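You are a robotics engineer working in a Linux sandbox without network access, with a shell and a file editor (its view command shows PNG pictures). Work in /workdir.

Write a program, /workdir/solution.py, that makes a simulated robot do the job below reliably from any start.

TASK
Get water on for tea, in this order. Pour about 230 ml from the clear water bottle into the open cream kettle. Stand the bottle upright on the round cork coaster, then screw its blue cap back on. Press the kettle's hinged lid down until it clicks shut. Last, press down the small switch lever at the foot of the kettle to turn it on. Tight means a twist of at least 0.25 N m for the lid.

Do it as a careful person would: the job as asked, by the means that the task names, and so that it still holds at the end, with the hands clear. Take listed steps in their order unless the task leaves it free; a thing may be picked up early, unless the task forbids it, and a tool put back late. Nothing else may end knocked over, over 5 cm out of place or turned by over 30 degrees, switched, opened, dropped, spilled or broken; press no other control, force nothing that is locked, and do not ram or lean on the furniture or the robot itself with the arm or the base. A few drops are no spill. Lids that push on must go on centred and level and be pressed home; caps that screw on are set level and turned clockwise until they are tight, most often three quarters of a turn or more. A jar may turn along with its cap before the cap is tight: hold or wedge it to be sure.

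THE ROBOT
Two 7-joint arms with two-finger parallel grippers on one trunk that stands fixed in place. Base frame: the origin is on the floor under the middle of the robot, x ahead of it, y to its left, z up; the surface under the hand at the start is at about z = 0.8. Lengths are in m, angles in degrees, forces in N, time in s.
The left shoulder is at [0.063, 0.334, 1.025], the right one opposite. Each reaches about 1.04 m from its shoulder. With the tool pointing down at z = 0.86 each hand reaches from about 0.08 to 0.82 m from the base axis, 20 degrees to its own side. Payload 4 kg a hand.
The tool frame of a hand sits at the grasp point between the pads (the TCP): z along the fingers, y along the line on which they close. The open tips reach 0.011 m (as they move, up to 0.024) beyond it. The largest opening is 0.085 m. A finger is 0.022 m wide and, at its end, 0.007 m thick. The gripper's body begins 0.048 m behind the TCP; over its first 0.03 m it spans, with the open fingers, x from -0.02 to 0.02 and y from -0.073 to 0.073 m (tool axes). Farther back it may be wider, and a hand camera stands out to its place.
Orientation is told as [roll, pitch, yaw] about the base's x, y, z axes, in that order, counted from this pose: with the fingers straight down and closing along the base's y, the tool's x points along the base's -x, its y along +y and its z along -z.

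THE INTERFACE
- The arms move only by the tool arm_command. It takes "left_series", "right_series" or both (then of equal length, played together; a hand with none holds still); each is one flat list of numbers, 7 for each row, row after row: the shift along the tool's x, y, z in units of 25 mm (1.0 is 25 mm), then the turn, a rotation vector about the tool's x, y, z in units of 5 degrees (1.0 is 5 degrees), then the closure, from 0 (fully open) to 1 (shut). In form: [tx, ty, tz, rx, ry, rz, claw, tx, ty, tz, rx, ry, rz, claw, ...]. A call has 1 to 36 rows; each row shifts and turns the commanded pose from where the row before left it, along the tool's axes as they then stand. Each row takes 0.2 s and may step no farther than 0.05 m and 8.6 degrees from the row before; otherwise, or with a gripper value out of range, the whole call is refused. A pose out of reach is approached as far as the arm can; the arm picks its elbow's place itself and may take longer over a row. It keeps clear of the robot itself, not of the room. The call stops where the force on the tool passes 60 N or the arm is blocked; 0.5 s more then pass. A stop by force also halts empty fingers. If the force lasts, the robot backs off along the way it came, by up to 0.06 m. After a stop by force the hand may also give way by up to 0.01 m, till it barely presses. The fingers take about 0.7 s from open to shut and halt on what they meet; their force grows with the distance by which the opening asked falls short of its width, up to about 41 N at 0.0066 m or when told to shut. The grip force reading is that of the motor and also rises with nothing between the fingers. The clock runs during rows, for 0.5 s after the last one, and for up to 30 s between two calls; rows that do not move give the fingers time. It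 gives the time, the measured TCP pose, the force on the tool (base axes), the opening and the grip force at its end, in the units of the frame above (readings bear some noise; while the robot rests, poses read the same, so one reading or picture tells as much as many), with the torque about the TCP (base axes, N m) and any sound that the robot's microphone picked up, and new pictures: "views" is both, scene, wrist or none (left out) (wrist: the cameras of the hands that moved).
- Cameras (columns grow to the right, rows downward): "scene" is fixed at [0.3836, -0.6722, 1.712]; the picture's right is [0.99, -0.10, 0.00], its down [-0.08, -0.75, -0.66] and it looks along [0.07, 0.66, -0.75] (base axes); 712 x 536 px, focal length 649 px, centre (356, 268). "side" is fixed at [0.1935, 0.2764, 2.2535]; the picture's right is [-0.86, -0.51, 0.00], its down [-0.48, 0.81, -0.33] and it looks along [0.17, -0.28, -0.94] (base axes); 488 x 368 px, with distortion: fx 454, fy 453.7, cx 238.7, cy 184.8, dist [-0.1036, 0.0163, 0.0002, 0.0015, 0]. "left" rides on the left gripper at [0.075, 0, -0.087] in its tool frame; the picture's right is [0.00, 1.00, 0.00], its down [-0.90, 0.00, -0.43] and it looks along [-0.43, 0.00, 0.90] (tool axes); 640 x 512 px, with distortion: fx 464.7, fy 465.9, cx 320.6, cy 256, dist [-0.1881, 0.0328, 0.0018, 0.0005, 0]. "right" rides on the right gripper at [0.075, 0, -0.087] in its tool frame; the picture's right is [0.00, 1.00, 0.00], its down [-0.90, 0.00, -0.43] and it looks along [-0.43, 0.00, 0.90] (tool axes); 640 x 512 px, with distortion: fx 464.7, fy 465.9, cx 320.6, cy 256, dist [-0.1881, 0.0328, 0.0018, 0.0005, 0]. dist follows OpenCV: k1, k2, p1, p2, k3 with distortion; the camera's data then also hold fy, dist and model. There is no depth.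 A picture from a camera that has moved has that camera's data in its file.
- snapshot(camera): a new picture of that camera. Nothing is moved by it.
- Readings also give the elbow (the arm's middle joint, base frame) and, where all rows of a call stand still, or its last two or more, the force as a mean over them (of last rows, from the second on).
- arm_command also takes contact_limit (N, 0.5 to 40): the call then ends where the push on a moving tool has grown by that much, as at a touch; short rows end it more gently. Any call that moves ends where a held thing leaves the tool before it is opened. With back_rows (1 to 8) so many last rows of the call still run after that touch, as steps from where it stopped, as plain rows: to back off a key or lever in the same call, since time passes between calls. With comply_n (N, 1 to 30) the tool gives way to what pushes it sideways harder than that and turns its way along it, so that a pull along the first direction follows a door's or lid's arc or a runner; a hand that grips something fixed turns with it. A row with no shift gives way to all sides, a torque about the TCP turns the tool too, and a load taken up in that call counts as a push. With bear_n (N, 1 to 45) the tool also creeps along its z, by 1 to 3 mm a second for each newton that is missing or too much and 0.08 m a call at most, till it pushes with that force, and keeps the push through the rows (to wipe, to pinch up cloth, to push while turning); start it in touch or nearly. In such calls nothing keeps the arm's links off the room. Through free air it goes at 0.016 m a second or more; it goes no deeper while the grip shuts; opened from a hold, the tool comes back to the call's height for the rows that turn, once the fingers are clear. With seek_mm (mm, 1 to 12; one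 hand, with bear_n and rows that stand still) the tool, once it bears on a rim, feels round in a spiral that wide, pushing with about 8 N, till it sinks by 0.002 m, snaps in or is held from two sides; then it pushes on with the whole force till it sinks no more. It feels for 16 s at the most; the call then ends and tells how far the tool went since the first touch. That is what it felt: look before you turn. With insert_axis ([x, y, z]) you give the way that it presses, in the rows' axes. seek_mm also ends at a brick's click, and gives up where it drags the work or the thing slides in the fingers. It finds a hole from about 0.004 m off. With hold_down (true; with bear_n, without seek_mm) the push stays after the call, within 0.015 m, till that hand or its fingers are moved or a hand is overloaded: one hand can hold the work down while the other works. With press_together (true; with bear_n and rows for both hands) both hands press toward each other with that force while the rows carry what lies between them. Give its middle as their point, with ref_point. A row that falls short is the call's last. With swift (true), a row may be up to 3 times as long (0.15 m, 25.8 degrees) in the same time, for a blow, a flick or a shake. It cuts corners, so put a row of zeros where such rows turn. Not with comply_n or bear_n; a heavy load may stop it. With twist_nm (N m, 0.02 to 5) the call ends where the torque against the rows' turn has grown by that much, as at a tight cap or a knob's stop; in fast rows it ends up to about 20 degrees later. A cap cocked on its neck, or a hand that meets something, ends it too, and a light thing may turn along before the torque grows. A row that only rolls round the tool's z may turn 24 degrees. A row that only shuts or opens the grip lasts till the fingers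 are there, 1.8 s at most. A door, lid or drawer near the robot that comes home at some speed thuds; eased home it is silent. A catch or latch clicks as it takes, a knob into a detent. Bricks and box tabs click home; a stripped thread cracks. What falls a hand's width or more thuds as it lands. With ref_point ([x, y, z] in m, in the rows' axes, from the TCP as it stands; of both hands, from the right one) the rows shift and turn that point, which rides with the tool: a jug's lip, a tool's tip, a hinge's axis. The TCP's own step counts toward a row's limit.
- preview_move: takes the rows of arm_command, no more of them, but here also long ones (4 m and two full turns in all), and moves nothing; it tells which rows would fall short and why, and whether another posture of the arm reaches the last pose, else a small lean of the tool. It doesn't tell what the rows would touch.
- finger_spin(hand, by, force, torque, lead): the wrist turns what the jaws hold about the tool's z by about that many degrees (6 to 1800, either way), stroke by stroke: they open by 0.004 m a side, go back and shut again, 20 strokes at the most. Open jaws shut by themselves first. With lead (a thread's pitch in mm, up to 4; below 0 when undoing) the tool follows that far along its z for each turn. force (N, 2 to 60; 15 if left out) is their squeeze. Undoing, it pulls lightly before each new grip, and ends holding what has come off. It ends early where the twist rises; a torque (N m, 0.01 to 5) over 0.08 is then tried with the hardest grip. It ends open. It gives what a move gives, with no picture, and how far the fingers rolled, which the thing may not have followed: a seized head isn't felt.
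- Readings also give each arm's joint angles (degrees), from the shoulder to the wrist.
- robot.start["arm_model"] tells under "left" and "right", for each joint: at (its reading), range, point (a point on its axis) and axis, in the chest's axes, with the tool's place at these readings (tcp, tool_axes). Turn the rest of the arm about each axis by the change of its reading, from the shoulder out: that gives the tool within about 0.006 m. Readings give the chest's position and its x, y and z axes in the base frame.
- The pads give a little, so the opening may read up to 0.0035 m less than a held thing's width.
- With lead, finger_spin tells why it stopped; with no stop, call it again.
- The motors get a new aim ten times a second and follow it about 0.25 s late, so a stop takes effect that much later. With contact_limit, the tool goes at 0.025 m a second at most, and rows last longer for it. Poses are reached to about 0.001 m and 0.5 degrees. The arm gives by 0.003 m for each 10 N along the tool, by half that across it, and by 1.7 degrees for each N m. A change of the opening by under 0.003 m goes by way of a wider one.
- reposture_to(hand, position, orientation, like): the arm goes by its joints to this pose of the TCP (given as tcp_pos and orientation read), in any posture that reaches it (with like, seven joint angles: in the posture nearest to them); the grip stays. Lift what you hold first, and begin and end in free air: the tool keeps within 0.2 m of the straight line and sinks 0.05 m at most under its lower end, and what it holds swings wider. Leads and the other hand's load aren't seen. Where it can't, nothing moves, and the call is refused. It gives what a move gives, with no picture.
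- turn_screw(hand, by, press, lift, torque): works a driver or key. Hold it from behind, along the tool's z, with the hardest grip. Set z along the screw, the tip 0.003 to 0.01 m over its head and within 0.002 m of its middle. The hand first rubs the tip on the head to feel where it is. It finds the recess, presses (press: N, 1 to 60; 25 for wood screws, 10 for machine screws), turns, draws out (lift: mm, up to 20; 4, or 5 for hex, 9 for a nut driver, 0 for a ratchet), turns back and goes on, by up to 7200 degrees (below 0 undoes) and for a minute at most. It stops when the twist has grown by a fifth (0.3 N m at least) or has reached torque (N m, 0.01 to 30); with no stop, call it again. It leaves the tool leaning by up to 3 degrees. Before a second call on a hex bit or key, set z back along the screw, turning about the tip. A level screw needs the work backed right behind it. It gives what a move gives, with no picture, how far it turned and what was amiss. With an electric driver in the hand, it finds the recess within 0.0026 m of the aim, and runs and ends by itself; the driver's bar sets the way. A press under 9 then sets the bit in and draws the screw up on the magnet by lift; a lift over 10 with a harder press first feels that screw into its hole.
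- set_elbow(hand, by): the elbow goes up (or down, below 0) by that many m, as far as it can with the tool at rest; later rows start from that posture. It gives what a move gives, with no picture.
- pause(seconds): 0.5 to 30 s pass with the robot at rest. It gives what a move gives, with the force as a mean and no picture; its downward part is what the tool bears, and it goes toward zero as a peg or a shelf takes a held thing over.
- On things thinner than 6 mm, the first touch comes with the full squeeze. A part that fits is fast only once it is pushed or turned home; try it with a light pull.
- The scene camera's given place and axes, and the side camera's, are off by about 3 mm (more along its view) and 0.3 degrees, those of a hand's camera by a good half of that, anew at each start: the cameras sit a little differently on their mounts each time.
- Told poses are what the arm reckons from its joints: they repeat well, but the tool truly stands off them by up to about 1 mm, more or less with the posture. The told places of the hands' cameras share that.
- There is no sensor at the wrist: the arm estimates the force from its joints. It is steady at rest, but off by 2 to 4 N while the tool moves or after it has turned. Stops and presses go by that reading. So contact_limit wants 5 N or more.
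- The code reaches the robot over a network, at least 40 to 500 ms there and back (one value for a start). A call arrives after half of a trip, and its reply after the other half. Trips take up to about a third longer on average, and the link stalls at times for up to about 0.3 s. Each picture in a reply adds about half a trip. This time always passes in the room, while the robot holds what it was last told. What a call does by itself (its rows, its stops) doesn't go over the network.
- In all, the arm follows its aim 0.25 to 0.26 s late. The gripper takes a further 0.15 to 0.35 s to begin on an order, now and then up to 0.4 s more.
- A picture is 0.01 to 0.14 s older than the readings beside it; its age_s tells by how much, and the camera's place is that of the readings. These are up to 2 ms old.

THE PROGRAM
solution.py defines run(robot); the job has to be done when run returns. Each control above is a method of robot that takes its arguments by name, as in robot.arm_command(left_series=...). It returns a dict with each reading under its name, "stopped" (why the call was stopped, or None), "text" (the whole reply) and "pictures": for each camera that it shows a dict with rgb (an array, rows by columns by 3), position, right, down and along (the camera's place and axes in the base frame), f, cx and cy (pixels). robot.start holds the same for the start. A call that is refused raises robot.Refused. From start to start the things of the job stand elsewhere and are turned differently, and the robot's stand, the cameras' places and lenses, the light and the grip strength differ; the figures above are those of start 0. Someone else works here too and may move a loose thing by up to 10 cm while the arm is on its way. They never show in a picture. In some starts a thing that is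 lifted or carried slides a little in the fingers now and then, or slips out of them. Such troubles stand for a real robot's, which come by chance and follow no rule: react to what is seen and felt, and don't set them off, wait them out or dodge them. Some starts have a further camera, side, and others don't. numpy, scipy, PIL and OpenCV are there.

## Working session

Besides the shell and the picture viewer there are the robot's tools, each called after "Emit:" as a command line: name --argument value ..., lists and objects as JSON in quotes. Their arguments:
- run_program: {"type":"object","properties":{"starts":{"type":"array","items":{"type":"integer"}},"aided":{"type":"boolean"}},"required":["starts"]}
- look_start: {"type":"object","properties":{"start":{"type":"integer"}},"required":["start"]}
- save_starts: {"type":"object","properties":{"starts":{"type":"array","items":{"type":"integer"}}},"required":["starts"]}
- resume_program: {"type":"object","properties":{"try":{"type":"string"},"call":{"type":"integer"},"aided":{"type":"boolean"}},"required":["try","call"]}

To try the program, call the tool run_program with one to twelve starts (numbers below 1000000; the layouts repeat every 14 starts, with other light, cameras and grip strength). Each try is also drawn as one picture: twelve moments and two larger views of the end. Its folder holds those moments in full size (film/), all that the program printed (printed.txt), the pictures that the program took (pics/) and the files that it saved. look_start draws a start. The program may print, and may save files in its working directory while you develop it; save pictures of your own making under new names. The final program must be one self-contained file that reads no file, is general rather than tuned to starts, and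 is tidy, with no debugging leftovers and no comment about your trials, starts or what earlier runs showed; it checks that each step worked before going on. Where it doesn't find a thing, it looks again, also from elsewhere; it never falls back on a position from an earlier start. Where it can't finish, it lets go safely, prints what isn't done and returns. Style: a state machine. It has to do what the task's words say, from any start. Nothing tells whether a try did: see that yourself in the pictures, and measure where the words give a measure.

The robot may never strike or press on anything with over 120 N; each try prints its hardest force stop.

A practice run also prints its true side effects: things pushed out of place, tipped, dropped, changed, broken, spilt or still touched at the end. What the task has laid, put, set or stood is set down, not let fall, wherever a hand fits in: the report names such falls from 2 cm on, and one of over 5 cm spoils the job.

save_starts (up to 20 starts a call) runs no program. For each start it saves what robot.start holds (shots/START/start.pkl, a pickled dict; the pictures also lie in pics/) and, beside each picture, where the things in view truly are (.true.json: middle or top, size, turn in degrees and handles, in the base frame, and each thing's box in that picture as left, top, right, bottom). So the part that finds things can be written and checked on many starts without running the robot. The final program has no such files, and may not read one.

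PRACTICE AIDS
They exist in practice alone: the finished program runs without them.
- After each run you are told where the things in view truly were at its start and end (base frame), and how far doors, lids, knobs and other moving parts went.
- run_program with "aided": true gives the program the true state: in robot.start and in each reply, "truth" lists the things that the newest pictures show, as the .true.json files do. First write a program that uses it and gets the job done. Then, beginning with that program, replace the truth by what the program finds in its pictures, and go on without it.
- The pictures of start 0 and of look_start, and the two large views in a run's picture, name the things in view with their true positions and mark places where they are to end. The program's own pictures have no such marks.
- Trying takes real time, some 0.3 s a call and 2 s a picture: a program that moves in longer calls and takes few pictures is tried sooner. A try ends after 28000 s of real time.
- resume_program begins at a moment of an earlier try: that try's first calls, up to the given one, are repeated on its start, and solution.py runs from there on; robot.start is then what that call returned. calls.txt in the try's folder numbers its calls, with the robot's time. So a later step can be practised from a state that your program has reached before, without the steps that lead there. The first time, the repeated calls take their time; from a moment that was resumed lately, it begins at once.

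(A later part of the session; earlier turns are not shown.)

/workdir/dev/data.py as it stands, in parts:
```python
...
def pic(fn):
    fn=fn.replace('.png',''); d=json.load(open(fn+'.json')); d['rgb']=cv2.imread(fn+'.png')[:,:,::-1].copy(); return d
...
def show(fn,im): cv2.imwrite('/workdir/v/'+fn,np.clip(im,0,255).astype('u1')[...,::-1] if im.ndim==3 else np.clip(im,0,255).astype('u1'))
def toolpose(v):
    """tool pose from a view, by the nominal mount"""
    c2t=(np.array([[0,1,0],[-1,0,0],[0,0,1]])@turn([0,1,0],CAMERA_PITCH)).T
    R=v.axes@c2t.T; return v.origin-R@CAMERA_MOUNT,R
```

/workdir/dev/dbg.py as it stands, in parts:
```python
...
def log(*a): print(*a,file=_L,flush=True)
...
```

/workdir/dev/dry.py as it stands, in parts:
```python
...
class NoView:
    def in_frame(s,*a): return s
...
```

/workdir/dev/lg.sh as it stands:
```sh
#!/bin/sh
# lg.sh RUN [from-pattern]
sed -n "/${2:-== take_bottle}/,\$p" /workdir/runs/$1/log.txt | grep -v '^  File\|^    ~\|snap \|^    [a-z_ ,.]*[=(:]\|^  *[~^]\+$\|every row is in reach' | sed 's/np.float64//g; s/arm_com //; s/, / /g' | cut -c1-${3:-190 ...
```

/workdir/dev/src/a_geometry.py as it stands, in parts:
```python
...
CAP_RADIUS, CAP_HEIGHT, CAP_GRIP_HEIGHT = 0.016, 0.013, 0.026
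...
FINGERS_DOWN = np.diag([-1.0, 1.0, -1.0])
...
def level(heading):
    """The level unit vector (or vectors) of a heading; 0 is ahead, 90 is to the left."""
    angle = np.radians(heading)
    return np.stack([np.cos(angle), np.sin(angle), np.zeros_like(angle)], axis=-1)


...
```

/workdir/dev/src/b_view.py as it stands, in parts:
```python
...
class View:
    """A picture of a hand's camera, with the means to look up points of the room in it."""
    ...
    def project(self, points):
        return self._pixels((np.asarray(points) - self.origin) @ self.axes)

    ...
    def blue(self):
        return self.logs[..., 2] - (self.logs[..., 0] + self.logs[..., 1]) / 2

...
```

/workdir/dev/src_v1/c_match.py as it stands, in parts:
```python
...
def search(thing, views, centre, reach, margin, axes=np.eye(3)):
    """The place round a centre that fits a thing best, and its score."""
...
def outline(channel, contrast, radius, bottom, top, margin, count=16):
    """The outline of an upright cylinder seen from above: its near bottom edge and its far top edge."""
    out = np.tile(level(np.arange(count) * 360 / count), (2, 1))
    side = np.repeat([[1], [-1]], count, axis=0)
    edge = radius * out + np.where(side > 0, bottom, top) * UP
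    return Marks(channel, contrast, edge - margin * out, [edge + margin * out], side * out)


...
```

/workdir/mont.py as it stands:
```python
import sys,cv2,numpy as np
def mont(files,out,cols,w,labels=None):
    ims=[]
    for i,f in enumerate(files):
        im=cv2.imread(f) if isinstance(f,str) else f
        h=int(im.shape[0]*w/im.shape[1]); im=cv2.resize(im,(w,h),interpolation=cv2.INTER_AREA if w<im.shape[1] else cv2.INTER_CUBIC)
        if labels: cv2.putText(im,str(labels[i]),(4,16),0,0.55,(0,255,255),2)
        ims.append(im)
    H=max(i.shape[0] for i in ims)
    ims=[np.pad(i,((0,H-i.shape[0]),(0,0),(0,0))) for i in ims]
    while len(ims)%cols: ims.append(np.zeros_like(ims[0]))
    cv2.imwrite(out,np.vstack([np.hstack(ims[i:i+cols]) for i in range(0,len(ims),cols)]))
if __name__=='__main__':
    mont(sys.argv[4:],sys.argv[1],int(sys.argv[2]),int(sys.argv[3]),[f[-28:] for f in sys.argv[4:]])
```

View /workdir/runs/017_start20/film.png

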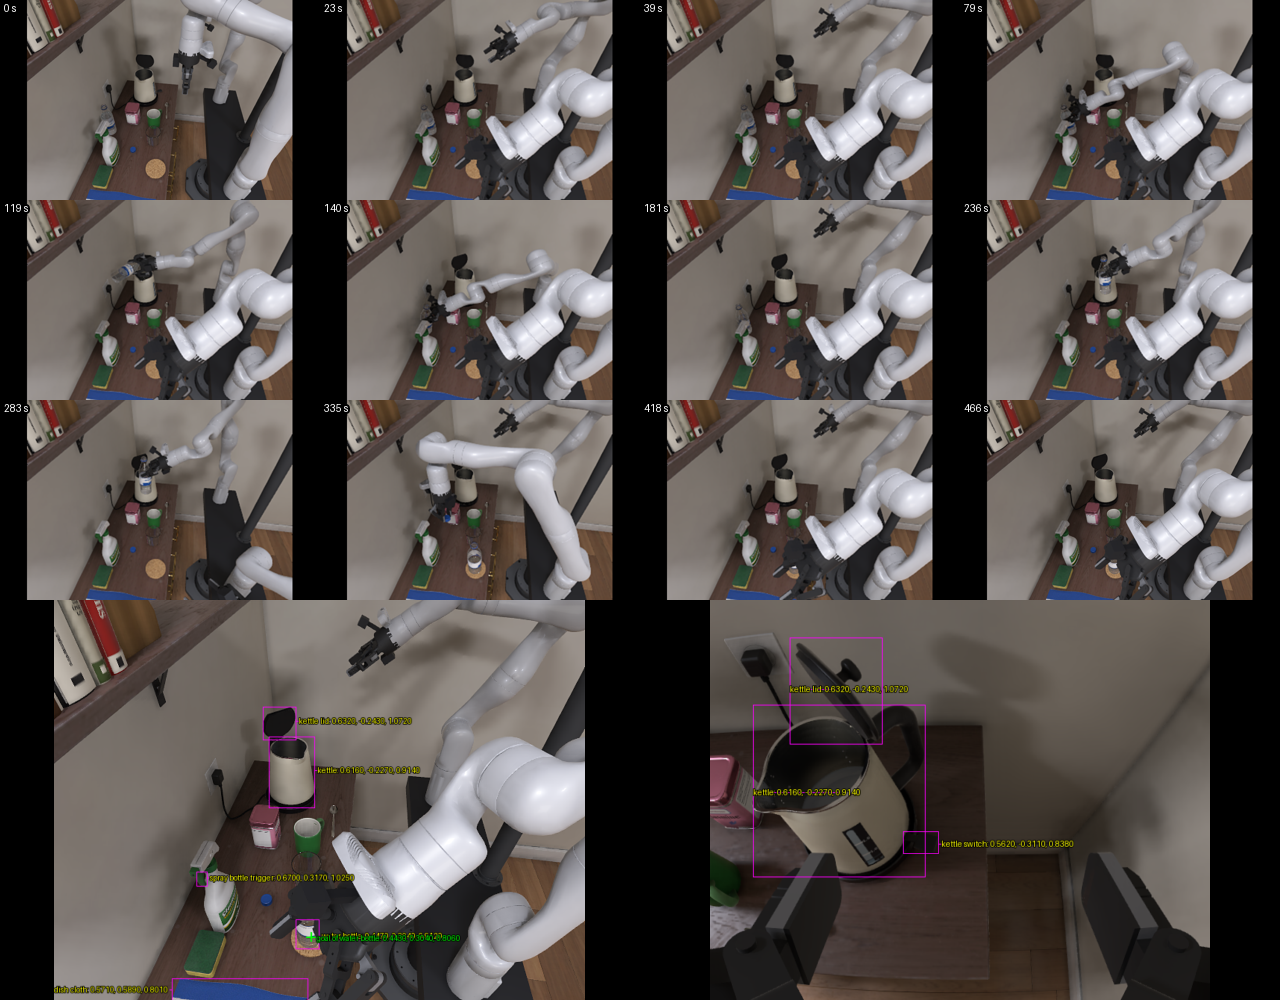

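```bash
cd /workdir; dev/lg.sh 017_start20 "== take_cap" 170 | head -42; echo; dev/lg.sh 017_start24 "== take_cap" 170 | head -22; grep -n "snap\|SETBACK" runs/017_start20/log.txt | grep -B3 SETBACK;  grep -n "snap\|SETBACK" runs/017_start24/log.txt | grep -B3 SETBACK; ls runs/017_start20/pics | grep png | tr '\n' ' '
```

```text
== take_cap after call 119 cpu 62
120 l t 318.0 [0.4198 0.5397 1.22] w 0.0492 q [-11 -20 12 110 14 40 -13] F [0.2 -2.0 1.2]  
    ranked [(-30 4) (-20 -4) (-10 -8) (-40 1) (0 -12)]
121 l t 321.1 [0.4196 0.2175 1.1107] w 0.0492 q [11 9 -8 85 1 86 -3] F [0.6 -0.4 4.4]  
122 l t 322.8 [0.5839 0.2177 1.0806] w 0.0492 q [8 32 -8 56 4 92 15] F [0.1 -0.1 3.6]  
    search cap_shape [0.5808 0.217  0.8   ] fit 1.00 d [-2.7 -0.5  0. ]
124 l t 325.8 [0.5814 0.2175 0.9294] w 0.0492 q [7 36 -8 78 5 66 14] F [0.8 -0.6 4.1]  
    search cap_shape [0.5819 0.2177 0.8   ] fit 0.99 d [1.1 0.7 0. ]
126 l t 327.6 [0.5819 0.2172 0.8595] w 0.0492 q [8 41 -7 83 6 56 14] F [0.5 -1.0 5.2]  
    search cap_shape [0.5826 0.219  0.8   ] fit 0.98 d [0.7 1.3 0. ]
128 l t 329.0 [0.5824 0.219 0.8259] w 0.0492 q [8 44 -7 85 6 52 13] F [1.4 -0.6 6.3]  
    search cap_shape [0.5835 0.2194 0.8   ] fit 0.93 d [0.9 0.4 0. ]
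130 l t 330.9 [0.5828 0.2192 0.8262] w 0.0316 q [8 44 -7 85 6 52 13] F [1.0 -0.6 6.0]  
131 l t 331.9 [0.5829 0.2196 0.8453] w 0.0316 q [8 42 -7 84 6 54 14] F [0.9 -0.2 3.1]  
      TRUTH lid0.03 [0.58 0.22 0.806] -> [0.581 0.221 0.826] 0
    search cap_shape [0.5843 0.2194 0.8191] fit 0.51 d [ 0.6 -0.1  0. ]
    look_at_held_cap [ 0.0012 -0.0006  0.0262]
133 l t 334.7 [0.5832 0.2192 1.0797] w 0.0316 q [8 32 -8 57 4 91 15] F [1.5 -0.3 3.5]  
      TRUTH lid0.03 [0.581 0.221 0.826] -> [0.581 0.22 1.06] 0
    search cap_shape [0.5808 0.2198 1.0535] fit 0.50 d [-3.7  0.8  0. ]
!! SETBACK take_cap the held cap is not to be seen
== recover after call 134 cpu 63
135 l t 337.8 [0.4201 0.2181 1.2197] w 0.0316 q [10 11 -10 62 2 107 11] F [0.8 0.0 3.5]  
136 repostu l t 342.0 [0.42 0.5401 1.22] w 0.0316 q [-11 -20 12 110 12 40 -11] F [1.3 -0.7 0.8]  
137 repostu r t 342.8 [0.4202 -0.3598 1.2198] w 0.0852 q [3 -27 7 114 -1 44 6] F [-3.1 0.2 1.6]  
138 l t 345.7 [0.4213 0.2194 1.2193] w 0.0316 q [13 10 -5 63 1 106 12] F [1.0 0.5 3.3]  
139 l t 349.6 [0.5819 0.2182 0.8404] w 0.0316 q [10 42 -4 84 2 54 16] F [0.3 -1.3 4.6]  
140 l t 352.6 [0.5811 0.2187 0.8264] w 0.0316 q [10 43 -3 85 3 52 16] F [1.1 0.4 0.5] {'contact_limit': 6} ["stopped in row 11 (left hand): the force on the tool changed 
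141 l t 353.9 [0.5811 0.2187 0.8263] w 0.0492 q [10 43 -3 85 3 52 16] F [1.2 0.4 -0.3]  
142 l t 358.3 [0.4197 0.219 1.22] w 0.0492 q [12 11 -6 63 1 107 12] F [1.0 1.1 -0.9]  
143 repostu l t 362.6 [0.42 0.54 1.22] w 0.0492 q [-11 -20 12 110 13 40 -12] F [1.7 -0.2 -3.8]  
144 l t 364.0 [0.42 0.5399 1.22] w 0.0852 q [-11 -20 12 110 13 40 -12] F [2.1 -0.4 -3.7]  
145 r t 364.8 [0.4202 -0.3598 1.2198] w 0.0852 q [3 -27 7 114 -1 44 6] F [-1.7 0.7 1.6]  
== survey after call 145 cpu 63
146 r t 365.9 [0.3704 -0.358 1.2267] w 0.0852 q [7 -35 12 115 -2 49 12] F [-3.2 1.2 2.0]  
148 r t 367.6 [0.4337 -0.2544 1.2306] w 0.0852 q [5 -28 -4 118 -4 32 3] F [-3.1 1.5 2.6]  
150 r t 369.4 [0.3699 -0.1545 1.2277] w 0.0852 q [0 -30 -22 112 -4 45 -9] F [-2.9 -0.8 2.1]  
152 r t 371.1 [0.4318 -0.0486 1.2292] w 0.0852 q [-15 -20 -48 108 2 30 -20] F [-1.5 -0.2 3.6]  
154 r t 372.6 [0.3681 0.0485 1.2276] w 0.0852 q [-27 -19 -71 96 3 43 -28] F [-1.3 1.2 2.6]  
156 r t 375.8 [0.4212 -0.3598 1.2186] w 0.0852 q [2 -27 8 114 -2 43 7] F [-1.4 1.1 -0.1]  
157 l t 377.6 [0.3701 0.4385 1.2266] w 0.0852 q [17 -37 30 113 2 50 20] F [1.3 0.6 -3.0]  
159 l t 379.1 [0.4341 0.3341 1.231] w 0.0852 q [18 -30 18 118 -3 34 14] F [-0.3 1.0 -3.0]  

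== take_cap after call 65 cpu 31
66 l t 174.9 [0.4202 0.5404 1.22] w 0.0491 q [-11 -20 12 110 14 40 -12] F [4.9 1.3 6.5]  
    ranked [(-30 2) (0 -11) (-20 -6) (-10 -12) (-40 -4)]
67 l t 178.6 [0.4205 0.2194 1.1106] w 0.0491 q [10 9 -8 85 1 86 -3] F [5.8 0.6 4.9]  
68 l t 181.4 [0.6318 0.2194 1.081] w 0.0491 q [8 40 -8 42 5 98 17] F [4.9 0.4 6.9]  
    search cap_shape [0.6307 0.2183 0.8   ] fit 1.00 d [-1.3 -1.2  0. ]
70 l t 184.2 [0.6295 0.2181 0.9291] w 0.0491 q [7 43 -8 66 5 72 16] F [4.4 0.4 6.1]  
71 l t 185.8 [0.6302 0.2183 0.9291] w 0.0491 q [7 43 -8 65 5 72 16] F [6.4 1.3 5.5]  
    search cap_shape [0.6316 0.2182 0.8   ] fit 0.99 d [ 0.9 -0.1  0. ]
73 l t 187.4 [0.6326 0.219 0.8602] w 0.0491 q [7 47 -7 71 6 62 15] F [7.9 1.7 6.0]  
    search cap_shape [0.6315 0.2188 0.8   ] fit 0.98 d [-0.1  0.5  0. ]
75 l t 188.7 [0.631 0.2182 0.8261] w 0.0491 q [8 49 -7 74 6 58 15] F [7.0 -0.7 5.3]  
    search cap_shape [0.632  0.2192 0.8   ] fit 0.87 d [0.5 0.4 0. ]
77 l t 190.0 [0.6308 0.2183 0.8261] w 0.0315 q [7 49 -7 73 6 58 15] F [5.0 0.5 5.9]  
78 l t 190.9 [0.6322 0.2185 0.8457] w 0.0315 q [7 48 -7 72 6 61 15] F [5.6 0.6 6.0]  
      TRUTH lid0.03 [0.63 0.22 0.806] -> [0.631 0.219 0.826] 0
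    search cap_shape [0.6304 0.2183 0.8196] fit 0.43 d [-3. -1.  0.]
!! SETBACK take_cap the held cap is not to be seen
== recover after call 79 cpu 32
80 l t 196.2 [0.4187 0.2184 1.2196] w 0.0313 q [9 10 -10 63 2 106 11] F [5.7 0.8 4.9]  
81 repostu l t 200.3 [0.4204 0.5403 1.2202] w 0.0313 q [-12 -19 11 110 12 40 -11] F [7.0 -1.0 5.8]  
82 repostu r t 201.0 [0.4199 -0.3602 1.2202] w 0.0853 q [3 -27 7 114 -2 43 6] F [-1.5 -0.1 -2.2]  
210:129 snap left
214:132 snap left
219:134 snap left
222:!! SETBACK take_cap the held cap is not to be seen
--
281:177 snap left
285:180 snap left
290:182 snap left
293:!! SETBACK take_cap the held cap is not to be seen
122:74 snap left
125:76 snap left
129:79 snap left
132:!! SETBACK take_cap the held cap is not to be seen
000_left.png 000_right.png 000_scene.png 000_side.png 006_right.png 008_right.png 010_right.png 013_right.png 015_right.png 019_left.png 021_left.png 023_left.png 025_left.png 028_left.png 036_right.png 038_right.png 040_right.png 045_right.png 047_right.png 050_right.png 076_right.png 078_right.png 080_right.png 082_right.png 084_right.png 088_left.png 090_left.png 092_left.png 094_left.png 096_left.png 103_right.png 106_right.png 108_right.png 112_right.png 114_right.png 117_right.png 126_right.png 129_left.png 131_left.png 133_left.png 140_left.png 141_left.png 150_left.png 152_left.png 154_left.png 156_left.png 159_left.png 162_left.png 176_right.png 178_right.png 180_right.png 182_right.png 185_right.png 188_left.png 190_left.png 192_left.png 194_left.png 196_left.png 202_left.png 204_left.png 206_left.png 208_left.png 211_left.png 213_left.png 
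```

```bash
cd /workdir; sed -n '1,/== take_bottle/p' runs/017_start23/log.txt | grep "search\|find_kettle\|==\|!!" | cut -c1-150; echo; dev/lg.sh 017_start25 "== take_bottle" 180 | head -60; grep -h "pause\|wait" runs/017_start2*/calls.txt | head
```

```text
== start after call 0 cpu 1
== survey after call 2 cpu 1
    search body [ 0.6515 -0.2517  0.8   ] fit 0.70 d [  41.5 -326.7    0. ]
    find_kettle (array([ 0.6515, -0.2497,  0.8   ]), np.float64(89.5), np.float64(0.3817697734908855))
    search coaster_shape [0.5302 0.2875 0.8   ] fit 0.70 d [-79.8 212.5   0. ]
    search ring_shape [0.7931 0.0224 1.004 ] fit 0.33 d [183.1 -52.6   0. ]
    search ring_shape [0.7948 0.026  1.001 ] fit 0.14 d [1.7 3.6 0. ]
!! SETBACK survey the bottle is not to be seen
== recover after call 24 cpu 25
== survey after call 29 cpu 25
    search body [ 0.6515 -0.2513  0.8   ] fit 0.72 d [  41.5 -326.3    0. ]
    find_kettle (array([ 0.651 , -0.2503,  0.8   ]), np.float64(89.0), np.float64(0.47978900324913765))
    search coaster_shape [0.53   0.2871 0.8   ] fit 0.71 d [-80.  212.1   0. ]
    search ring_shape [0.7926 0.0228 1.004 ] fit 0.43 d [182.6 -52.2   0. ]
    search ring_shape [0.7959 0.024  1.001 ] fit 0.26 d [3.3 1.2 0. ]
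    search cap_shape [0.632  0.1715 0.8   ] fit 0.82 d [22.  96.5  0. ]
== take_bottle after call 51 cpu 49

== take_bottle after call 24 cpu 27
25 r t 75.6 [0.4225 -0.3593 1.2179] w 0.0851 q [2 -27 8 114 -2 43 7] F [-3.2 -0.9 0.2]  
    ranked [(0 12) (-5 12) (5 8) (-10 12) (10 5)]
26 r t 79.0 [0.4196 -0.0383 1.2188] w 0.0851 q [-42 -36 -69 101 0 41 -39] F [0.0 -1.7 -1.2]  
27 r t 86.6 [0.5658 -0.0374 1.0105] w 0.0851 q [-94 -35 -124 115 102 12 -146] F [-2.1 -1.8 -0.2]  
    search ring_shape [ 0.6938 -0.0381  1.001 ] fit 0.77 d [-1.   0.2  0. ]
29 r t 89.3 [0.634 -0.0376 0.9707] w 0.0851 q [-111 -40 -138 108 118 14 -160] F [0.0 -0.7 -0.4]  
    search ring_shape [ 0.6933 -0.0378  1.001 ] fit 0.82 d [-0.5  0.3  0. ]
31 r t 91.7 [0.676 -0.0384 0.9445] w 0.0851 q [-120 -44 -144 103 125 16 -164] F [-2.6 -2.1 0.3]  
    search ring_shape [ 0.6962 -0.0387  1.001 ] fit 0.75 d [ 2.9 -1.   0. ]
33 r t 93.7 [0.6957 -0.0382 0.9355] w 0.0851 q [-122 -46 -145 100 125 16 -164] F [-2.4 -3.3 -0.7]  
34 r t 95.9 [0.6954 -0.0383 0.9363] w 0.0597 q [-123 -46 -146 100 126 16 -164] F [-3.6 -1.5 0.7]  
    search water_shape [ 0.7003 -0.0377  0.9351] fit 0.66 d [ 4.1  1.  35.1]
35 r t 97.7 [0.6915 -0.0394 0.9641] w 0.0597 q [-121 -43 -144 100 120 13 -158] F [-1.6 -2.4 -5.4]  
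      TRUTH water bottle [0.696 -0.037 0.906] -> [0.693 -0.038 0.935] 1
    search ring_shape [ 0.003  -0.0013  0.061 ] fit 0.83 d [ 3.  -1.3 -5. ]
    look_at_held_bottle [ 3.0125 -1.2875 61.0125]
37 r t 102.5 [0.5754 -0.0375 1.1293] w 0.0597 q [-109 -17 -149 102 66 32 -93] F [-0.8 -0.8 -5.4]  
      TRUTH water bottle [0.693 -0.038 0.935] -> [0.577 -0.037 1.1] 1
    search ring_shape [ 0.003  -0.0022  0.0618] fit 0.86 d [ 3.  -2.2 -4.2]
    look_at_held_bottle [ 2.9875 -2.1625 61.7625]
== pour after call 38 cpu 29
    ranked [(-25 15) (-35 24) (-15 6) (-5 -3)]
39 r t 106.4 [0.6228 -0.0975 1.1363] w 0.0597 q [-116 -37 -146 70 42 68 -91] F [-0.8 -2.2 -2.6]  
      TRUTH water bottle [0.577 -0.037 1.1] -> [0.624 -0.097 1.107] 1
    search ring_shape [ 0.0017 -0.0015  0.0622] fit 0.77 d [ 1.7 -1.5 -3.8]
    look_at_held_bottle [ 1.725 -1.5   62.2  ]
41 r t 112.4 [0.5856 -0.1727 1.1031] w 0.0597 q [-86 -40 -83 122 63 -20 -172] F [-3.5 -0.4 -7.4]  
42 r t 120.5 [0.5903 -0.168 1.1023] w 0.0597 q [-93 -38 -91 131 25 -36 -151] F [-7.1 -2.3 -7.3]  
43 r t 122.8 [0.5902 -0.1665 1.1044] w 0.0597 q [-94 -40 -92 132 22 -40 -153] F [-7.8 -1.1 -5.4]  
44 pause r t 139.8 [0.5903 -0.1666 1.1039] w 0.0597 q [-94 -40 -92 132 22 -40 -153] F [-6.3 -1.0 -6.0] {'seconds': 16} 
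45 r t 145.7 [0.6222 -0.0968 1.1358] w 0.0597 q [-112 -39 -138 70 36 66 -88] F [0.5 -3.2 -1.9]  
46 pause r t 147.6 [0.6221 -0.0969 1.136] w 0.0597 q [-112 -39 -138 70 36 66 -88] F [-1.8 -1.4 -1.3] {'seconds': 1} 
    search ring_shape [ 0.0017 -0.0019  0.0615] fit 0.75 d [ 1.7 -1.9 -4.5]
    look_at_held_bottle [ 1.675  -1.875  61.4625]
    search water_shape [ 0.0043  0.0012 -0.0897] fit 0.74 d [  2.6   3.1 -40.2]
== stand_bottle after call 47 cpu 30
48 repostu l t 153.8 [0.2785 0.483 1.1131] w 0.0851 q [46 -68 71 112 1 72 72] F [3.2 -3.4 -1.6]  
    search coaster_shape [0.4477 0.2816 0.8   ] fit 0.98 d [ 1.5 -2.3  0. ]
    ranked [(50 271) (40 273) (60 269) (30 277) (70 72)]
50 r t 162.8 [0.4463 0.2846 1.1288] w 0.0597 q [-101 -28 -157 84 39 18 -57] F [-3.3 -1.7 -2.5]  
      TRUTH water bottle [0.624 -0.097 1.106] -> [0.447 0.285 1.099] 1
    search coaster_shape [0.4477 0.2816 0.8   ] fit 0.98 d [ 1.5 -2.3  0. ]
52 r t 167.8 [0.4472 0.2836 1.0091] w 0.0597 q [-88 -42 -135 96 11 -5 -43] F [-3.7 -2.5 -4.3]  
      TRUTH water bottle [0.447 0.285 1.099] -> [0.448 0.285 0.98] 1
    search coaster_shape [0.4477 0.2816 0.8   ] fit 0.79 d [ 1.5 -2.3  0. ]
54 r t 170.9 [0.4458 0.2838 0.966] w 0.0597 q [-89 -45 -138 98 -4 -10 -30] F [-2.5 -2.3 -1.3]  
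55 r t 175.2 [0.4463 0.2847 0.942] w 0.0597 q [-90 -48 -139 98 -4 -13 -31] F [-0.9 1.9 -0.6] {'contact_limit': 6} ["stopped in row 16 (right hand): the force on the tool changed by
56 r t 176.7 [0.4459 0.2843 0.9419] w 0.0597 q [-90 -48 -139 98 -4 -13 -31] F [-0.8 1.4 0.9] {'contact_limit': 6} ['stops so far: 1' 'stopped in row 4 (right hand): the arm was blo
57 r t 178.4 [0.4459 0.2843 0.9418] w 0.0847 q [-90 -48 -139 98 -4 -13 -31] F [0.8 -0.3 -0.4]  ['stops so far: 1']
58 r t 180.9 [0.4207 0.2634 0.9619] w 0.0847 q [-88 -42 -142 104 -19 -14 -13] F [-0.6 0.8 -0.1]  ['stops so far: 2' "stopped in row 5 (right hand): the arm was blocked (arm near th
!! SETBACK stand_bottle the right hand was stopped: stopped in row 5 (right hand): the arm was blocked (arm near the robot's body); the commanded pose is now the measured one
== recover after call 58 cpu 30
59 l t 183.0 [0.2784 0.4822 1.2205] w 0.0851 q [47 -60 62 99 -7 81 64] F [4.8 -1.4 0.0]  ['stops so far: 2']
60 repostu l t 187.9 [0.4207 0.54 1.2195] w 0.0851 q [-11 -19 12 110 13 40 -12] F [2.9 -2.3 0.1]  ['stops so far: 2']
61 r t 191.0 [0.3402 0.1958 1.22] w 0.0847 q [-45 -28 -90 93 -23 27 -6] F [1.0 0.1 2.9]  ['stops so far: 2']
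62 repostu r t 196.5 [0.4199 -0.3599 1.2199] w 0.0847 q [2 -27 7 114 -2 43 6] F [1.7 -0.3 1.4]  ['stops so far: 2']
63 repostu l t 197.6 [0.4199 0.54 1.22] w 0.0851 q [-11 -20 12 110 13 40 -12] F [3.1 -2.0 -2.7]  ['stops so far: 2']
64 l t 198.7 [0.4199 0.54 1.22] w 0.0851 q [-11 -20 12 110 13 40 -12] F [2.7 -2.1 -2.2]  ['stops so far: 2']
65 r t 199.9 [0.4199 -0.3598 1.22] w 0.0847 q [2 -27 7 114 -2 44 6] F [3.1 -0.4 0.7]  ['stops so far: 2']
98 267.9 s pause
100 277.2 s pause
44 116.8 s pause
46 124.0 s pause
45 129.4 s pause
47 136.8 s pause
71 168.6 s pause
73 176.1 s pause
44 122.9 s pause
46 130.4 s pause
```

```bash
cd /workdir; ls runs/017_start24/pics | grep left.png | tr '\n' ' '; echo; grep -h "search cap_shape" -A1 runs/017_start2*/log.txt | grep -B1 "look_at_held_cap" | grep search | awk '{print $(NF-5),$(NF-4),$(NF-3),$(NF-2),$(NF-1),$NF}' | tr '\n' ';'; python3 - <<'E'
import cv2,numpy as np,glob
fs=['runs/017_start20/pics/%s_left.png'%n for n in ('156','159','162')]
g=sorted(glob.glob('runs/017_start24/pics/*_left.png'))
print(g[10:18])
fs+=g[13:16]
ims=[cv2.resize(cv2.imread(f)[290:490,200:440],None,fx=2,fy=2) for f in fs]
cv2.imwrite('v/a.png',np.vstack([np.hstack(ims[:3]),np.hstack(ims[3:])]))
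E
```

```text
000_left.png 019_left.png 021_left.png 023_left.png 025_left.png 028_left.png 062_left.png 066_left.png 068_left.png 075_left.png 076_left.png 087_left.png 090_left.png 092_left.png 095_left.png 098_left.png 126_left.png 128_left.png 130_left.png 132_left.png 134_left.png 140_left.png 142_left.png 144_left.png 146_left.png 150_left.png 153_left.png 158_left.png 160_left.png 162_left.png 166_left.png 168_left.png 170_left.png 173_left.png 179_left.png 
d [ 0.6 -0.1 0. ];0.59 d [1. 0.3 0. ];0.55 d [1.5 0.8 0. ];0.57 d [0.5 0.2 0. ];d [ 1. -2.4 0. ];0.58 d [-0.9 -0.4 0. ];0.81 d [-0.6 -0.9 0. ];0.78 d [-0.1 0.4 0. ];0.89 d [0.5 0.9 0. ];0.74 d [-0.6 -0.4 0. ];0.83 d [-0.4 -1.1 0. ];0.86 d [-0.6 0.7 0. ];0.89 d [0.9 1. 0. ];0.77 d [-1.1 -0.4 0. ];0.64 d [-1.6 -1.1 0. ];d [ 0.3 -0. 0. ];d [ 0.2 -0.1 0. ];fit 0.78 d [1. 1. 0.];0.79 d [0.3 1.9 0. ];d [ 1. -0.6 0. ];d [ 1.7 -1.6 0. ];0.58 d [1. 1.7 0. ];['runs/017_start24/pics/076_left.png', 'runs/017_start24/pics/087_left.png', 'runs/017_start24/pics/090_left.png', 'runs/017_start24/pics/092_left.png', 'runs/017_start24/pics/095_left.png', 'runs/017_start24/pics/098_left.png', 'runs/017_start24/pics/126_left.png', 'runs/017_start24/pics/128_left.png']
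```

View /workdir/v/a.png

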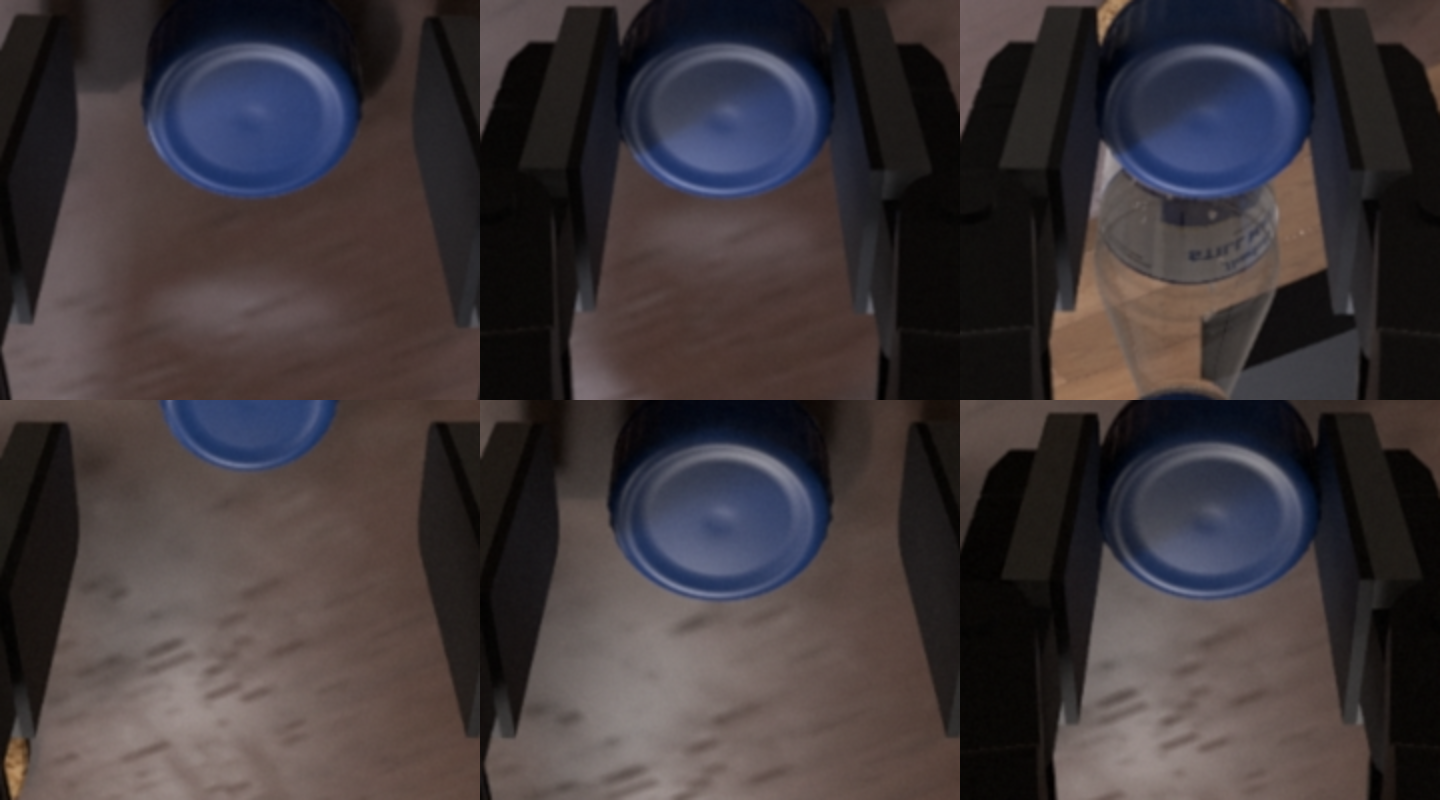

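```bash
cd /workdir; cat >> dev/data.py <<'E'
import re
def snaps(run):
    """(state, side, file, opening, following log lines) for each snapshot of a run"""
    d='/workdir/runs/'+run; out=[]; st=None; w={'l':.085,'r':.085}; pos={}
    files={s:[f for f in sorted(glob.glob(d+f'/pics/*_{s}.png')) if '/000_' not in f] for s in('left','right','scene','side')}
    L=open(d+'/log.txt').read().split('\n'); tr={}
    for i,l in enumerate(L):
        if l.startswith('=='): st=l.split()[1]
        m=re.match(r'\d+ \w+ ([lr]) t [\d.]+ (\[.*?\]) w ([\d.]+)',l)
        if m: w[m[1]]=float(m[3]); pos[m[1]]=np.array(eval(m[2]))
        m=re.match(r'\d+ snap (\w+)',l)
        if m:
            j=i+1
            while j<len(L) and L[j].startswith('  '): j+=1
            for x in L[i+1:j]:
                t=re.match(r' +TRUTH (.*?) \[.*-> (\[.*?\])',x)
                if t: tr[t[1]]=np.array(eval(t[2]))
            out.append(dict(state=st,side=m[1],file=files[m[1]].pop(0),w=w.get(m[1][0],.085),pos=pos.get(m[1][0]),after='\n'.join(L[i+1:j]),truth=dict(tr),n=int(l.split()[0])))
    return out
def runs(*pre): return [os.path.basename(d) for p in pre for d in sorted(glob.glob(f'/workdir/runs/{p}*'))]
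E
cat > dev/t24.py <<'E'
exec(open('/workdir/dev/data.py').read())
def held(margin):
    return [outline("blue", 0.3, CAP_RADIUS, 0, CAP_HEIGHT, margin, 32)]
for r in runs('015','016','017'):
    o=[]
    for s in snaps(r):
        if s['side']=='left' and .025<s['w']<.036:
            v=View(pic(s['file']),s['w']); p,R=toolpose(v); v2=v.in_frame(p,R@FINGERS_DOWN)
            a,fa=search(held,[v2],np.array([0,0,-.026]),(.012,.002,0),.001)
            b,fb=search(held,[v2],np.array([0,0,-.026]),(.012,.002,.012),.001)
            t=s['truth'].get('lid0.03')
            o.append('%s %.2f|%s %.2f'%((a[:2]*1000).round(1),fa,((b-[0,0,-.026])*1000).round(1),fb))
    if o: print(r); print('   '+'\n   '.join(o))
E
python3 dev/t24.py
```

```text
015_start5
   [-0.1 -3.9] 0.68|[ 4.6 -2.4 -5.6] 0.95
   [ 0.1 -3.6] 0.74|[ 4.6 -2.4 -5.8] 0.97
016_start15
   [-1.7 -2.7] 0.67|[ 1.8 -1.5 -4. ] 0.98
   [-2.  -2.6] 0.59|[ 2.  -1.6 -4.8] 0.98
   [-1.  -1.6] 0.83|[ 0.9 -1.4 -3.8] 0.98
   [-1.  -1.7] 0.82|[ 2.  -1.6 -5.8] 0.98
   [-1.  -1.8] 0.79|[ 2.6 -1.3 -6.3] 0.98
   [-1.  -1.6] 0.83|[ 3.  -1.5 -7. ] 0.98
   [-0.8 -2.2] 0.71|[ 2.2 -1.4 -6. ] 0.98
   [ 0.1 -2. ] 0.85|[ 2.7 -1.4 -4.2] 0.96
   [-0.2 -2. ] 0.81|[ 2.2 -1.4 -3.5] 0.98
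   [-0.1 -1.7] 0.92|[ 2.4 -1.9 -4.6] 0.94
   [-0.1 -1.7] 0.88|[ 1.9 -1.  -3.6] 0.98
   [-0.  -1.9] 0.81|[ 3.  -1.2 -5.2] 0.98
   [-0.2 -1.5] 0.94|[ 2.4 -1.9 -4.6] 0.94
   [-0.  -1.9] 0.82|[ 2.5 -1.  -4.1] 0.97
   [ 0.8 -2. ] 0.82|[ 3.6 -1.4 -4.3] 0.96
   [ 1.5 -1.7] 0.61|[ 3.2 -1.3 -3.7] 0.94
   [ 0.6 -1.7] 0.92|[ 3.1 -1.9 -4.2] 0.94
   [ 0.6 -1.8] 0.87|[ 2.9 -1.3 -4.3] 0.98
   [ 0.7 -1.9] 0.80|[ 4.5 -1.6 -6.1] 0.98
   [ 0.6 -1.4] 0.89|[ 3.1 -1.9 -4.2] 0.94
   [ 0.9 -2.3] 0.74|[ 4.8 -1.2 -6.1] 0.98
   [-0.5 -2.1] 0.81|[ 1.8 -1.2 -3.7] 0.93
   [-0.  -1.5] 0.75|[ 2.  -1.3 -3.9] 0.94
   [ 2.8 -1. ] 0.85|[ 2.2 -0.9  0.6] 0.85
   [ 2.8 -1. ] 0.85|[ 2.7 -0.9  0.2] 0.85
   [ 2.8 -1. ] 0.85|[ 4.3 -1.4 -1.6] 0.89
   [ 2.8 -1. ] 0.85|[ 2.3 -0.9  0.6] 0.85
   [ 3.  -1.2] 0.85|[ 3.4 -1.2 -0.5] 0.86
017_start20
   [-2.1 -1. ] 0.50|[ 5.4  0.9 -8.2] 0.92
   [2.1 0.2] 0.56|[ 6.2  0.8 -9.2] 0.98
   [-2.4 -1.4] 0.50|[ 5.1  0.9 -8.7] 0.93
   [1.7 0.2] 0.53|[ 6.1  0.5 -9.8] 0.98
017_start21
   [-1.  -1.7] 0.54|[ 6.6 -0.4 -8.8] 0.92
   [ 0.1 -2.6] 0.58|[ 6.  -0.4 -8.3] 0.93
   [1.5 0. ] 0.46|[ 4.7 -0.9 -6.7] 0.98
   [-1.7 -1.4] 0.48|[ 5.9 -0.6 -8.8] 0.98
   [ 2.2 -0.2] 0.54|[ 4.7 -0.9 -6.7] 0.98
   [-0.1 -2.3] 0.50|[ 4.9 -0.9 -6.9] 0.98
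   [ 1.2 -0.5] 0.46|[ 4.9 -0.9 -6.9] 0.98
   [2.1 0.2] 0.51|[ 6.1 -0.5 -8.5] 0.94
   [-1.6 -1. ] 0.89|[-1.5 -1.  -0.2] 0.89
017_start22
   [-0.3  0.8] 0.57|[ 2.   0.8 -4.5] 0.96
   [0.5 0.5] 0.53|[ 2.6  0.5 -5.4] 0.97
   [-0.9  0.2] 0.82|[ 0.7  0.6 -3.2] 1.00
   [-0.9  0.2] 0.80|[ 2.1  0.2 -5.6] 1.00
   [-0.8  0.2] 0.68|[ 2.4  0.8 -5.8] 1.00
   [-1.   0.2] 0.86|[ 2.3  0.1 -5.9] 1.00
   [-1.   0.2] 0.88|[ 1.5  0.  -4.5] 0.98
   [-0.6 -0.4] 0.67|[ 2.9  0.8 -6.4] 1.00
   [-3.1  0.7] 0.95|[-4.   0.6  1.2] 0.97
017_start23
   [-1.   2.3] 0.93|[-0.8  2.3 -0.4] 0.93
   [-0.9  2.3] 0.93|[-0.3  2.1 -1.2] 0.93
   [-1.5  2.3] 0.94|[-1.3  2.5 -0.3] 0.98
   [-1.6  2.2] 0.94|[-1.3  2.5 -0.3] 0.98
   [-1.6  2. ] 0.94|[-0.1  2.  -1.9] 0.94
   [-1.6  2.2] 0.94|[-0.6  1.4 -1.3] 0.94
   [-1.5  2.3] 0.94|[-0.6  1.4 -1.3] 0.94
   [-1.5  2.2] 0.90|[ 0.1  2.  -2.2] 0.94
   [-1.1  2.2] 0.81|[-6.5  1.8  4.9] 0.98
017_start24
   [-2.  1.] 0.46|[ 4.4  1.2 -6.9] 0.91
   [-0.4  2.7] 0.59|[ 4.8  1.1 -8.4] 0.95
   [-1.7 -0.9] 0.49|[ 4.7  0.8 -8.1] 0.98
   [0.1 1. ] 0.52|[ 4.9  0.4 -8.6] 0.98
   [0.8 1.3] 0.48|[ 4.5  0.2 -8. ] 0.98
   [1.1 1.4] 0.52|[ 4.9  0.4 -8.6] 0.98
   [0.6 1.1] 0.47|[ 4.9  0.4 -8.6] 0.98
   [-1.6 -1.1] 0.49|[ 4.9  0.4 -8.6] 0.98
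   [-0.2  2.5] 0.55|[ 3.9  1.2 -6.9] 0.98
   [-2.7  0.9] 0.90|[-2.   0.8 -1.2] 0.97
017_start25
   [-1.  -2.9] 0.53|[ 5.5 -1.1 -7.9] 0.96
   [-0.8 -2.9] 0.51|[ 5.  -1.  -6.7] 0.98
   [ 0.7 -1.3] 0.50|[ 4.5 -1.6 -7.3] 0.98
   [ 0.7 -1.1] 0.49|[ 4.2 -1.6 -6.7] 0.98
   [ 0.9 -1.4] 0.54|[ 4.3 -1.4 -7. ] 0.98
   [ 0.8 -1.1] 0.49|[ 4.6 -1.6 -7.2] 0.98
   [ 1.6 -1.6] 0.49|[ 4.8 -1.6 -7.4] 0.98
   [-2.  -1.3] 0.58|[  6.6  -0.9 -10. ] 0.98
   [-1.9 -1.1] 0.94|[-1.1 -0.9 -1.3] 0.98
```

```bash
cd /workdir; cat > dev/t25.py <<'E'
exec(open('/workdir/dev/data.py').read())
rows=[]
for r,ks in (('017_start21',(0,7,8)),('017_start23',(0,7,8))):
    S=[s for s in snaps(r) if s['side']=='left' and .025<s['w']<.036]; row=[];row2=[]
    for k in ks:
        s=S[k]; v=View(pic(s['file']),s['w']); p,R=toolpose(v); v2=v.in_frame(p,R@FINGERS_DOWN)
        im=(np.clip(v.rgb/255,0,1)**.6*255)[250:420,230:410]; im=cv2.resize(im,None,fx=2.5,fy=2.5)
        b=cv2.resize(np.dstack([v.blue[250:420,230:410]*150+80]*3),None,fx=2.5,fy=2.5)
        for z in (0,.013):
            for q in v2.project(.016*level(np.arange(0,360,10))+[0,0,-.026+z]):
                for i in (im,b): cv2.circle(i,tuple(((q-[230,250]+.5)*2.5).astype(int)),1,(255,0,0),-1)
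        row.append(im); row2.append(b)
    rows+= [np.hstack(row)]+([np.hstack(row2)] if r.endswith('21') else [])
show('a.png',np.vstack(rows))
E
python3 dev/t25.py
```

```text
(no output)
```

View /workdir/v/a.png

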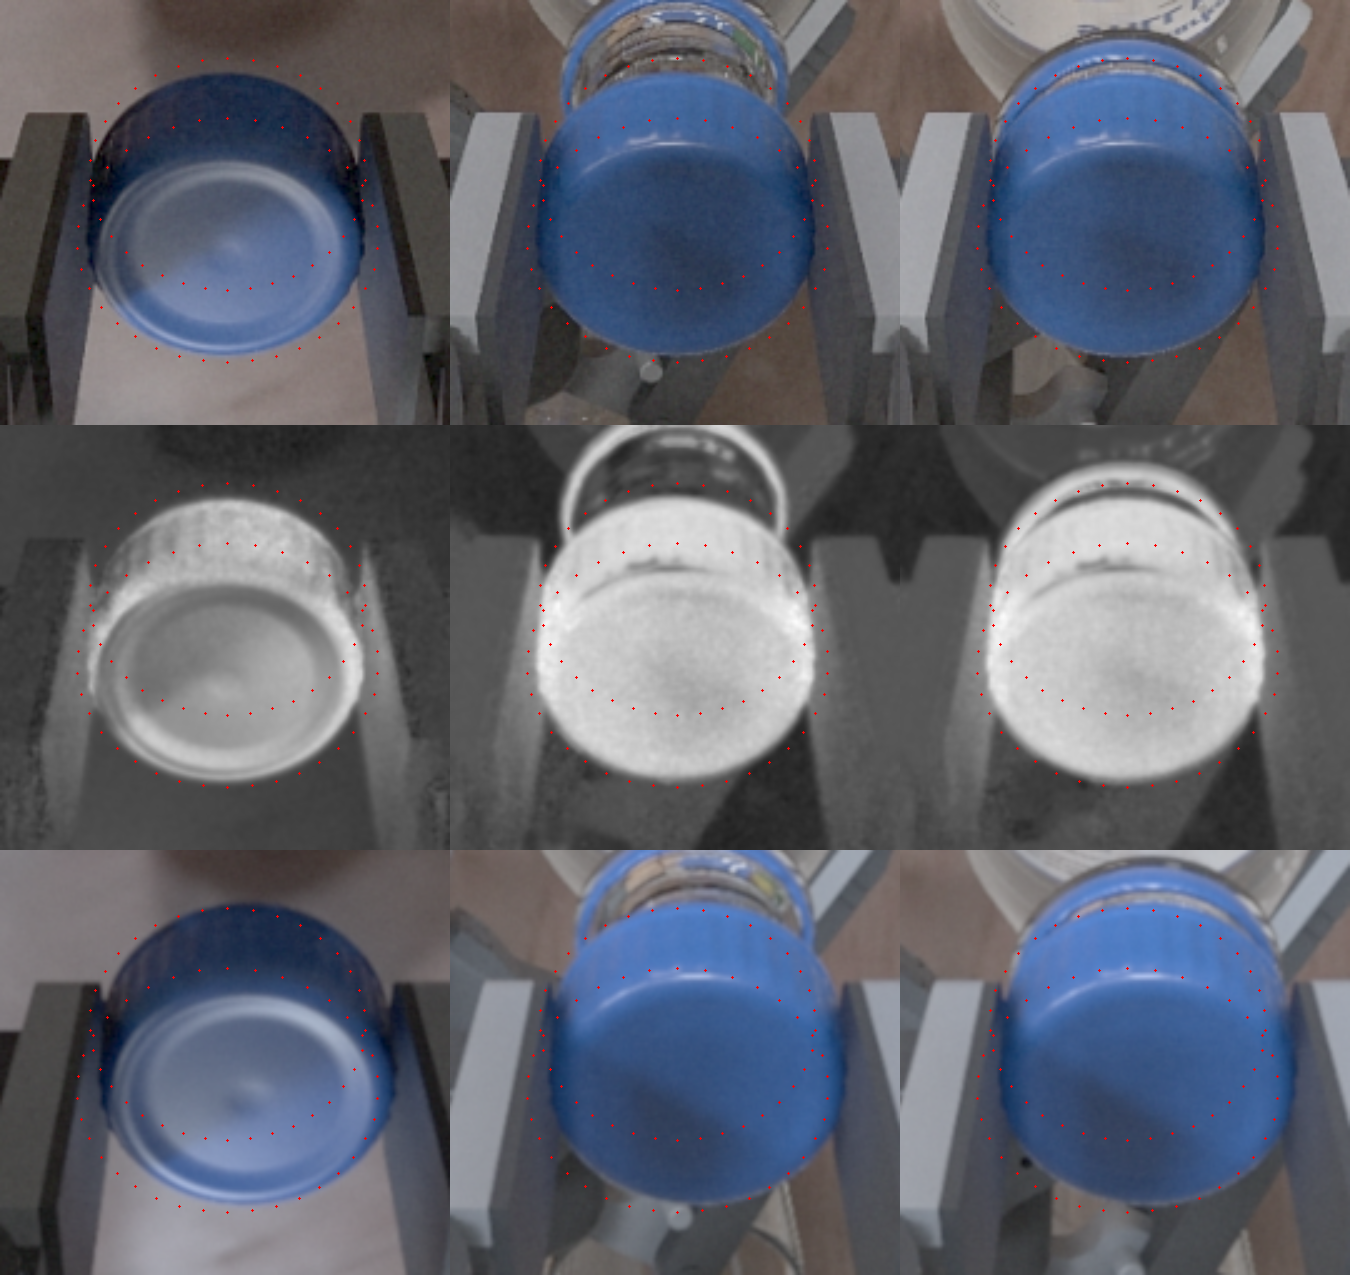

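```bash
cd /workdir; cat > dev/t24.py <<'E'
exec(open('/workdir/dev/data.py').read())
V=[]
for r in runs('015','016','017'):
    o=[]
    for s in [s for s in snaps(r) if s['side']=='left' and .025<s['w']<.036][:8]:
        v=View(pic(s['file']),s['w']); p,R=toolpose(v); o.append(v.in_frame(p,R@FINGERS_DOWN))
    if o: V.append((r,o))
for rad,h,c,m in ((.016,.013,.3,.002),(.0155,.012,.3,.002),(.015,.012,.3,.002),(.015,.013,.3,.002),(.0155,.011,.3,.002),(.0152,.012,.6,.002)):
    def held(margin): return [outline("blue", c, rad, 0, h, margin, 24)]
    print(rad,h,c,m)
    for r,o in V:
        res=[search(held,[v],np.array([0,0,-.026]),(.012,.004,0),m) for v in o]
        P=np.array([a[:2] for a,_ in res])*1000; F=[f for _,f in res]
        print('   ',r[4:],P.mean(0).round(1),np.ptp(P,axis=0).round(1),round(min(F),2),end=';')
    print()
E
python3 dev/t24.py
```

```text
0.016 0.013 0.3 0.002
    start5 [ 0.3 -3.9] [0.3 0. ] 0.89;    start15 [-0.8 -1.7] [1.9 2.7] 0.8;    start20 [0.6 0.4] [4.1 0.3] 0.38;    start21 [ 0.2 -0.6] [3.5 2.3] 0.53;    start22 [-1.1  0.6] [3.5 3.1] 0.78;    start23 [-1.4  2.2] [0.8 0.5] 0.89;    start24 [0.3 0.8] [2.7 4.1] 0.43;    start25 [ 0.7 -1. ] [3.1 1.3] 0.54;
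0.0155 0.012 0.3 0.002
    start5 [ 1.  -2.3] [0.  0.6] 0.89;    start15 [-1.1 -1.5] [1.9 0.8] 0.83;    start20 [-0.   0.4] [1.1 0.4] 0.91;    start21 [ 0.7 -0.2] [0.5 0.2] 0.94;    start22 [-1.1  0.4] [0.8 1. ] 0.89;    start23 [-0.9  2. ] [1.  0.5] 0.89;    start24 [-0.4  1. ] [0.6 0.4] 0.85;    start25 [ 0.2 -1. ] [0.6 0.1] 0.89;
0.015 0.012 0.3 0.002
    start5 [ 1.2 -2.6] [0.1 0.6] 0.89;    start15 [-1.  -1.1] [0.8 1.6] 0.86;    start20 [-0.2  0.7] [0.5 0.1] 0.92;    start21 [ 0.4 -0.7] [0.9 1.3] 0.91;    start22 [-0.9  0.5] [0.7 0.2] 0.89;    start23 [-1.7  1.5] [0.8 1.6] 0.78;    start24 [-0.6  0.6] [0.8 0.7] 0.87;    start25 [-0.1 -1.2] [0.6 0.6] 0.89;
0.015 0.013 0.3 0.002
    start5 [ 0.7 -2.8] [0.1 0.3] 0.89;    start15 [-1.5 -1.4] [1.9 0.6] 0.89;    start20 [-0.6  0.5] [0.7 0.1] 0.91;    start21 [ 0.2 -0.6] [0.6 0.6] 0.92;    start22 [-1.5  0.4] [0.6 0.5] 0.88;    start23 [-1.2  1.8] [2.2 0.6] 0.89;    start24 [-0.9  0.8] [0.6 0.4] 0.85;    start25 [-0.3 -0.9] [0.6 0.4] 0.86;
0.0155 0.011 0.3 0.002
    start5 [ 1.7 -2.4] [0.4 0.4] 0.89;    start15 [-0.4 -1.5] [1.8 0.5] 0.83;    start20 [0.3 0.6] [0.6 0.1] 0.84;    start21 [ 1.  -0.5] [0.8 1. ] 0.87;    start22 [-0.3  0.5] [0.5 0.5] 0.91;    start23 [-1.2  1.8] [0.9 0.5] 0.79;    start24 [0.  0.9] [0.6 0.6] 0.8;    start25 [ 0.6 -1.5] [1.  0.7] 0.83;
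0.0152 0.012 0.6 0.002
    start5 [ 1.1 -2.3] [0. 0.] 0.8;    start15 [-0.9 -1.4] [1.6 0.1] 0.79;    start20 [0.1 0.4] [1.  0.5] 0.83;    start21 [ 0.6 -0.4] [0.5 0.2] 0.87;    start22 [-1.   0.5] [0.5 0.1] 0.86;    start23 [-1.8  1.7] [0.6 0.9] 0.78;    start24 [-0.4  0.9] [0.6 0.4] 0.7;    start25 [ 0.2 -1.1] [0.4 0.2] 0.86;
```

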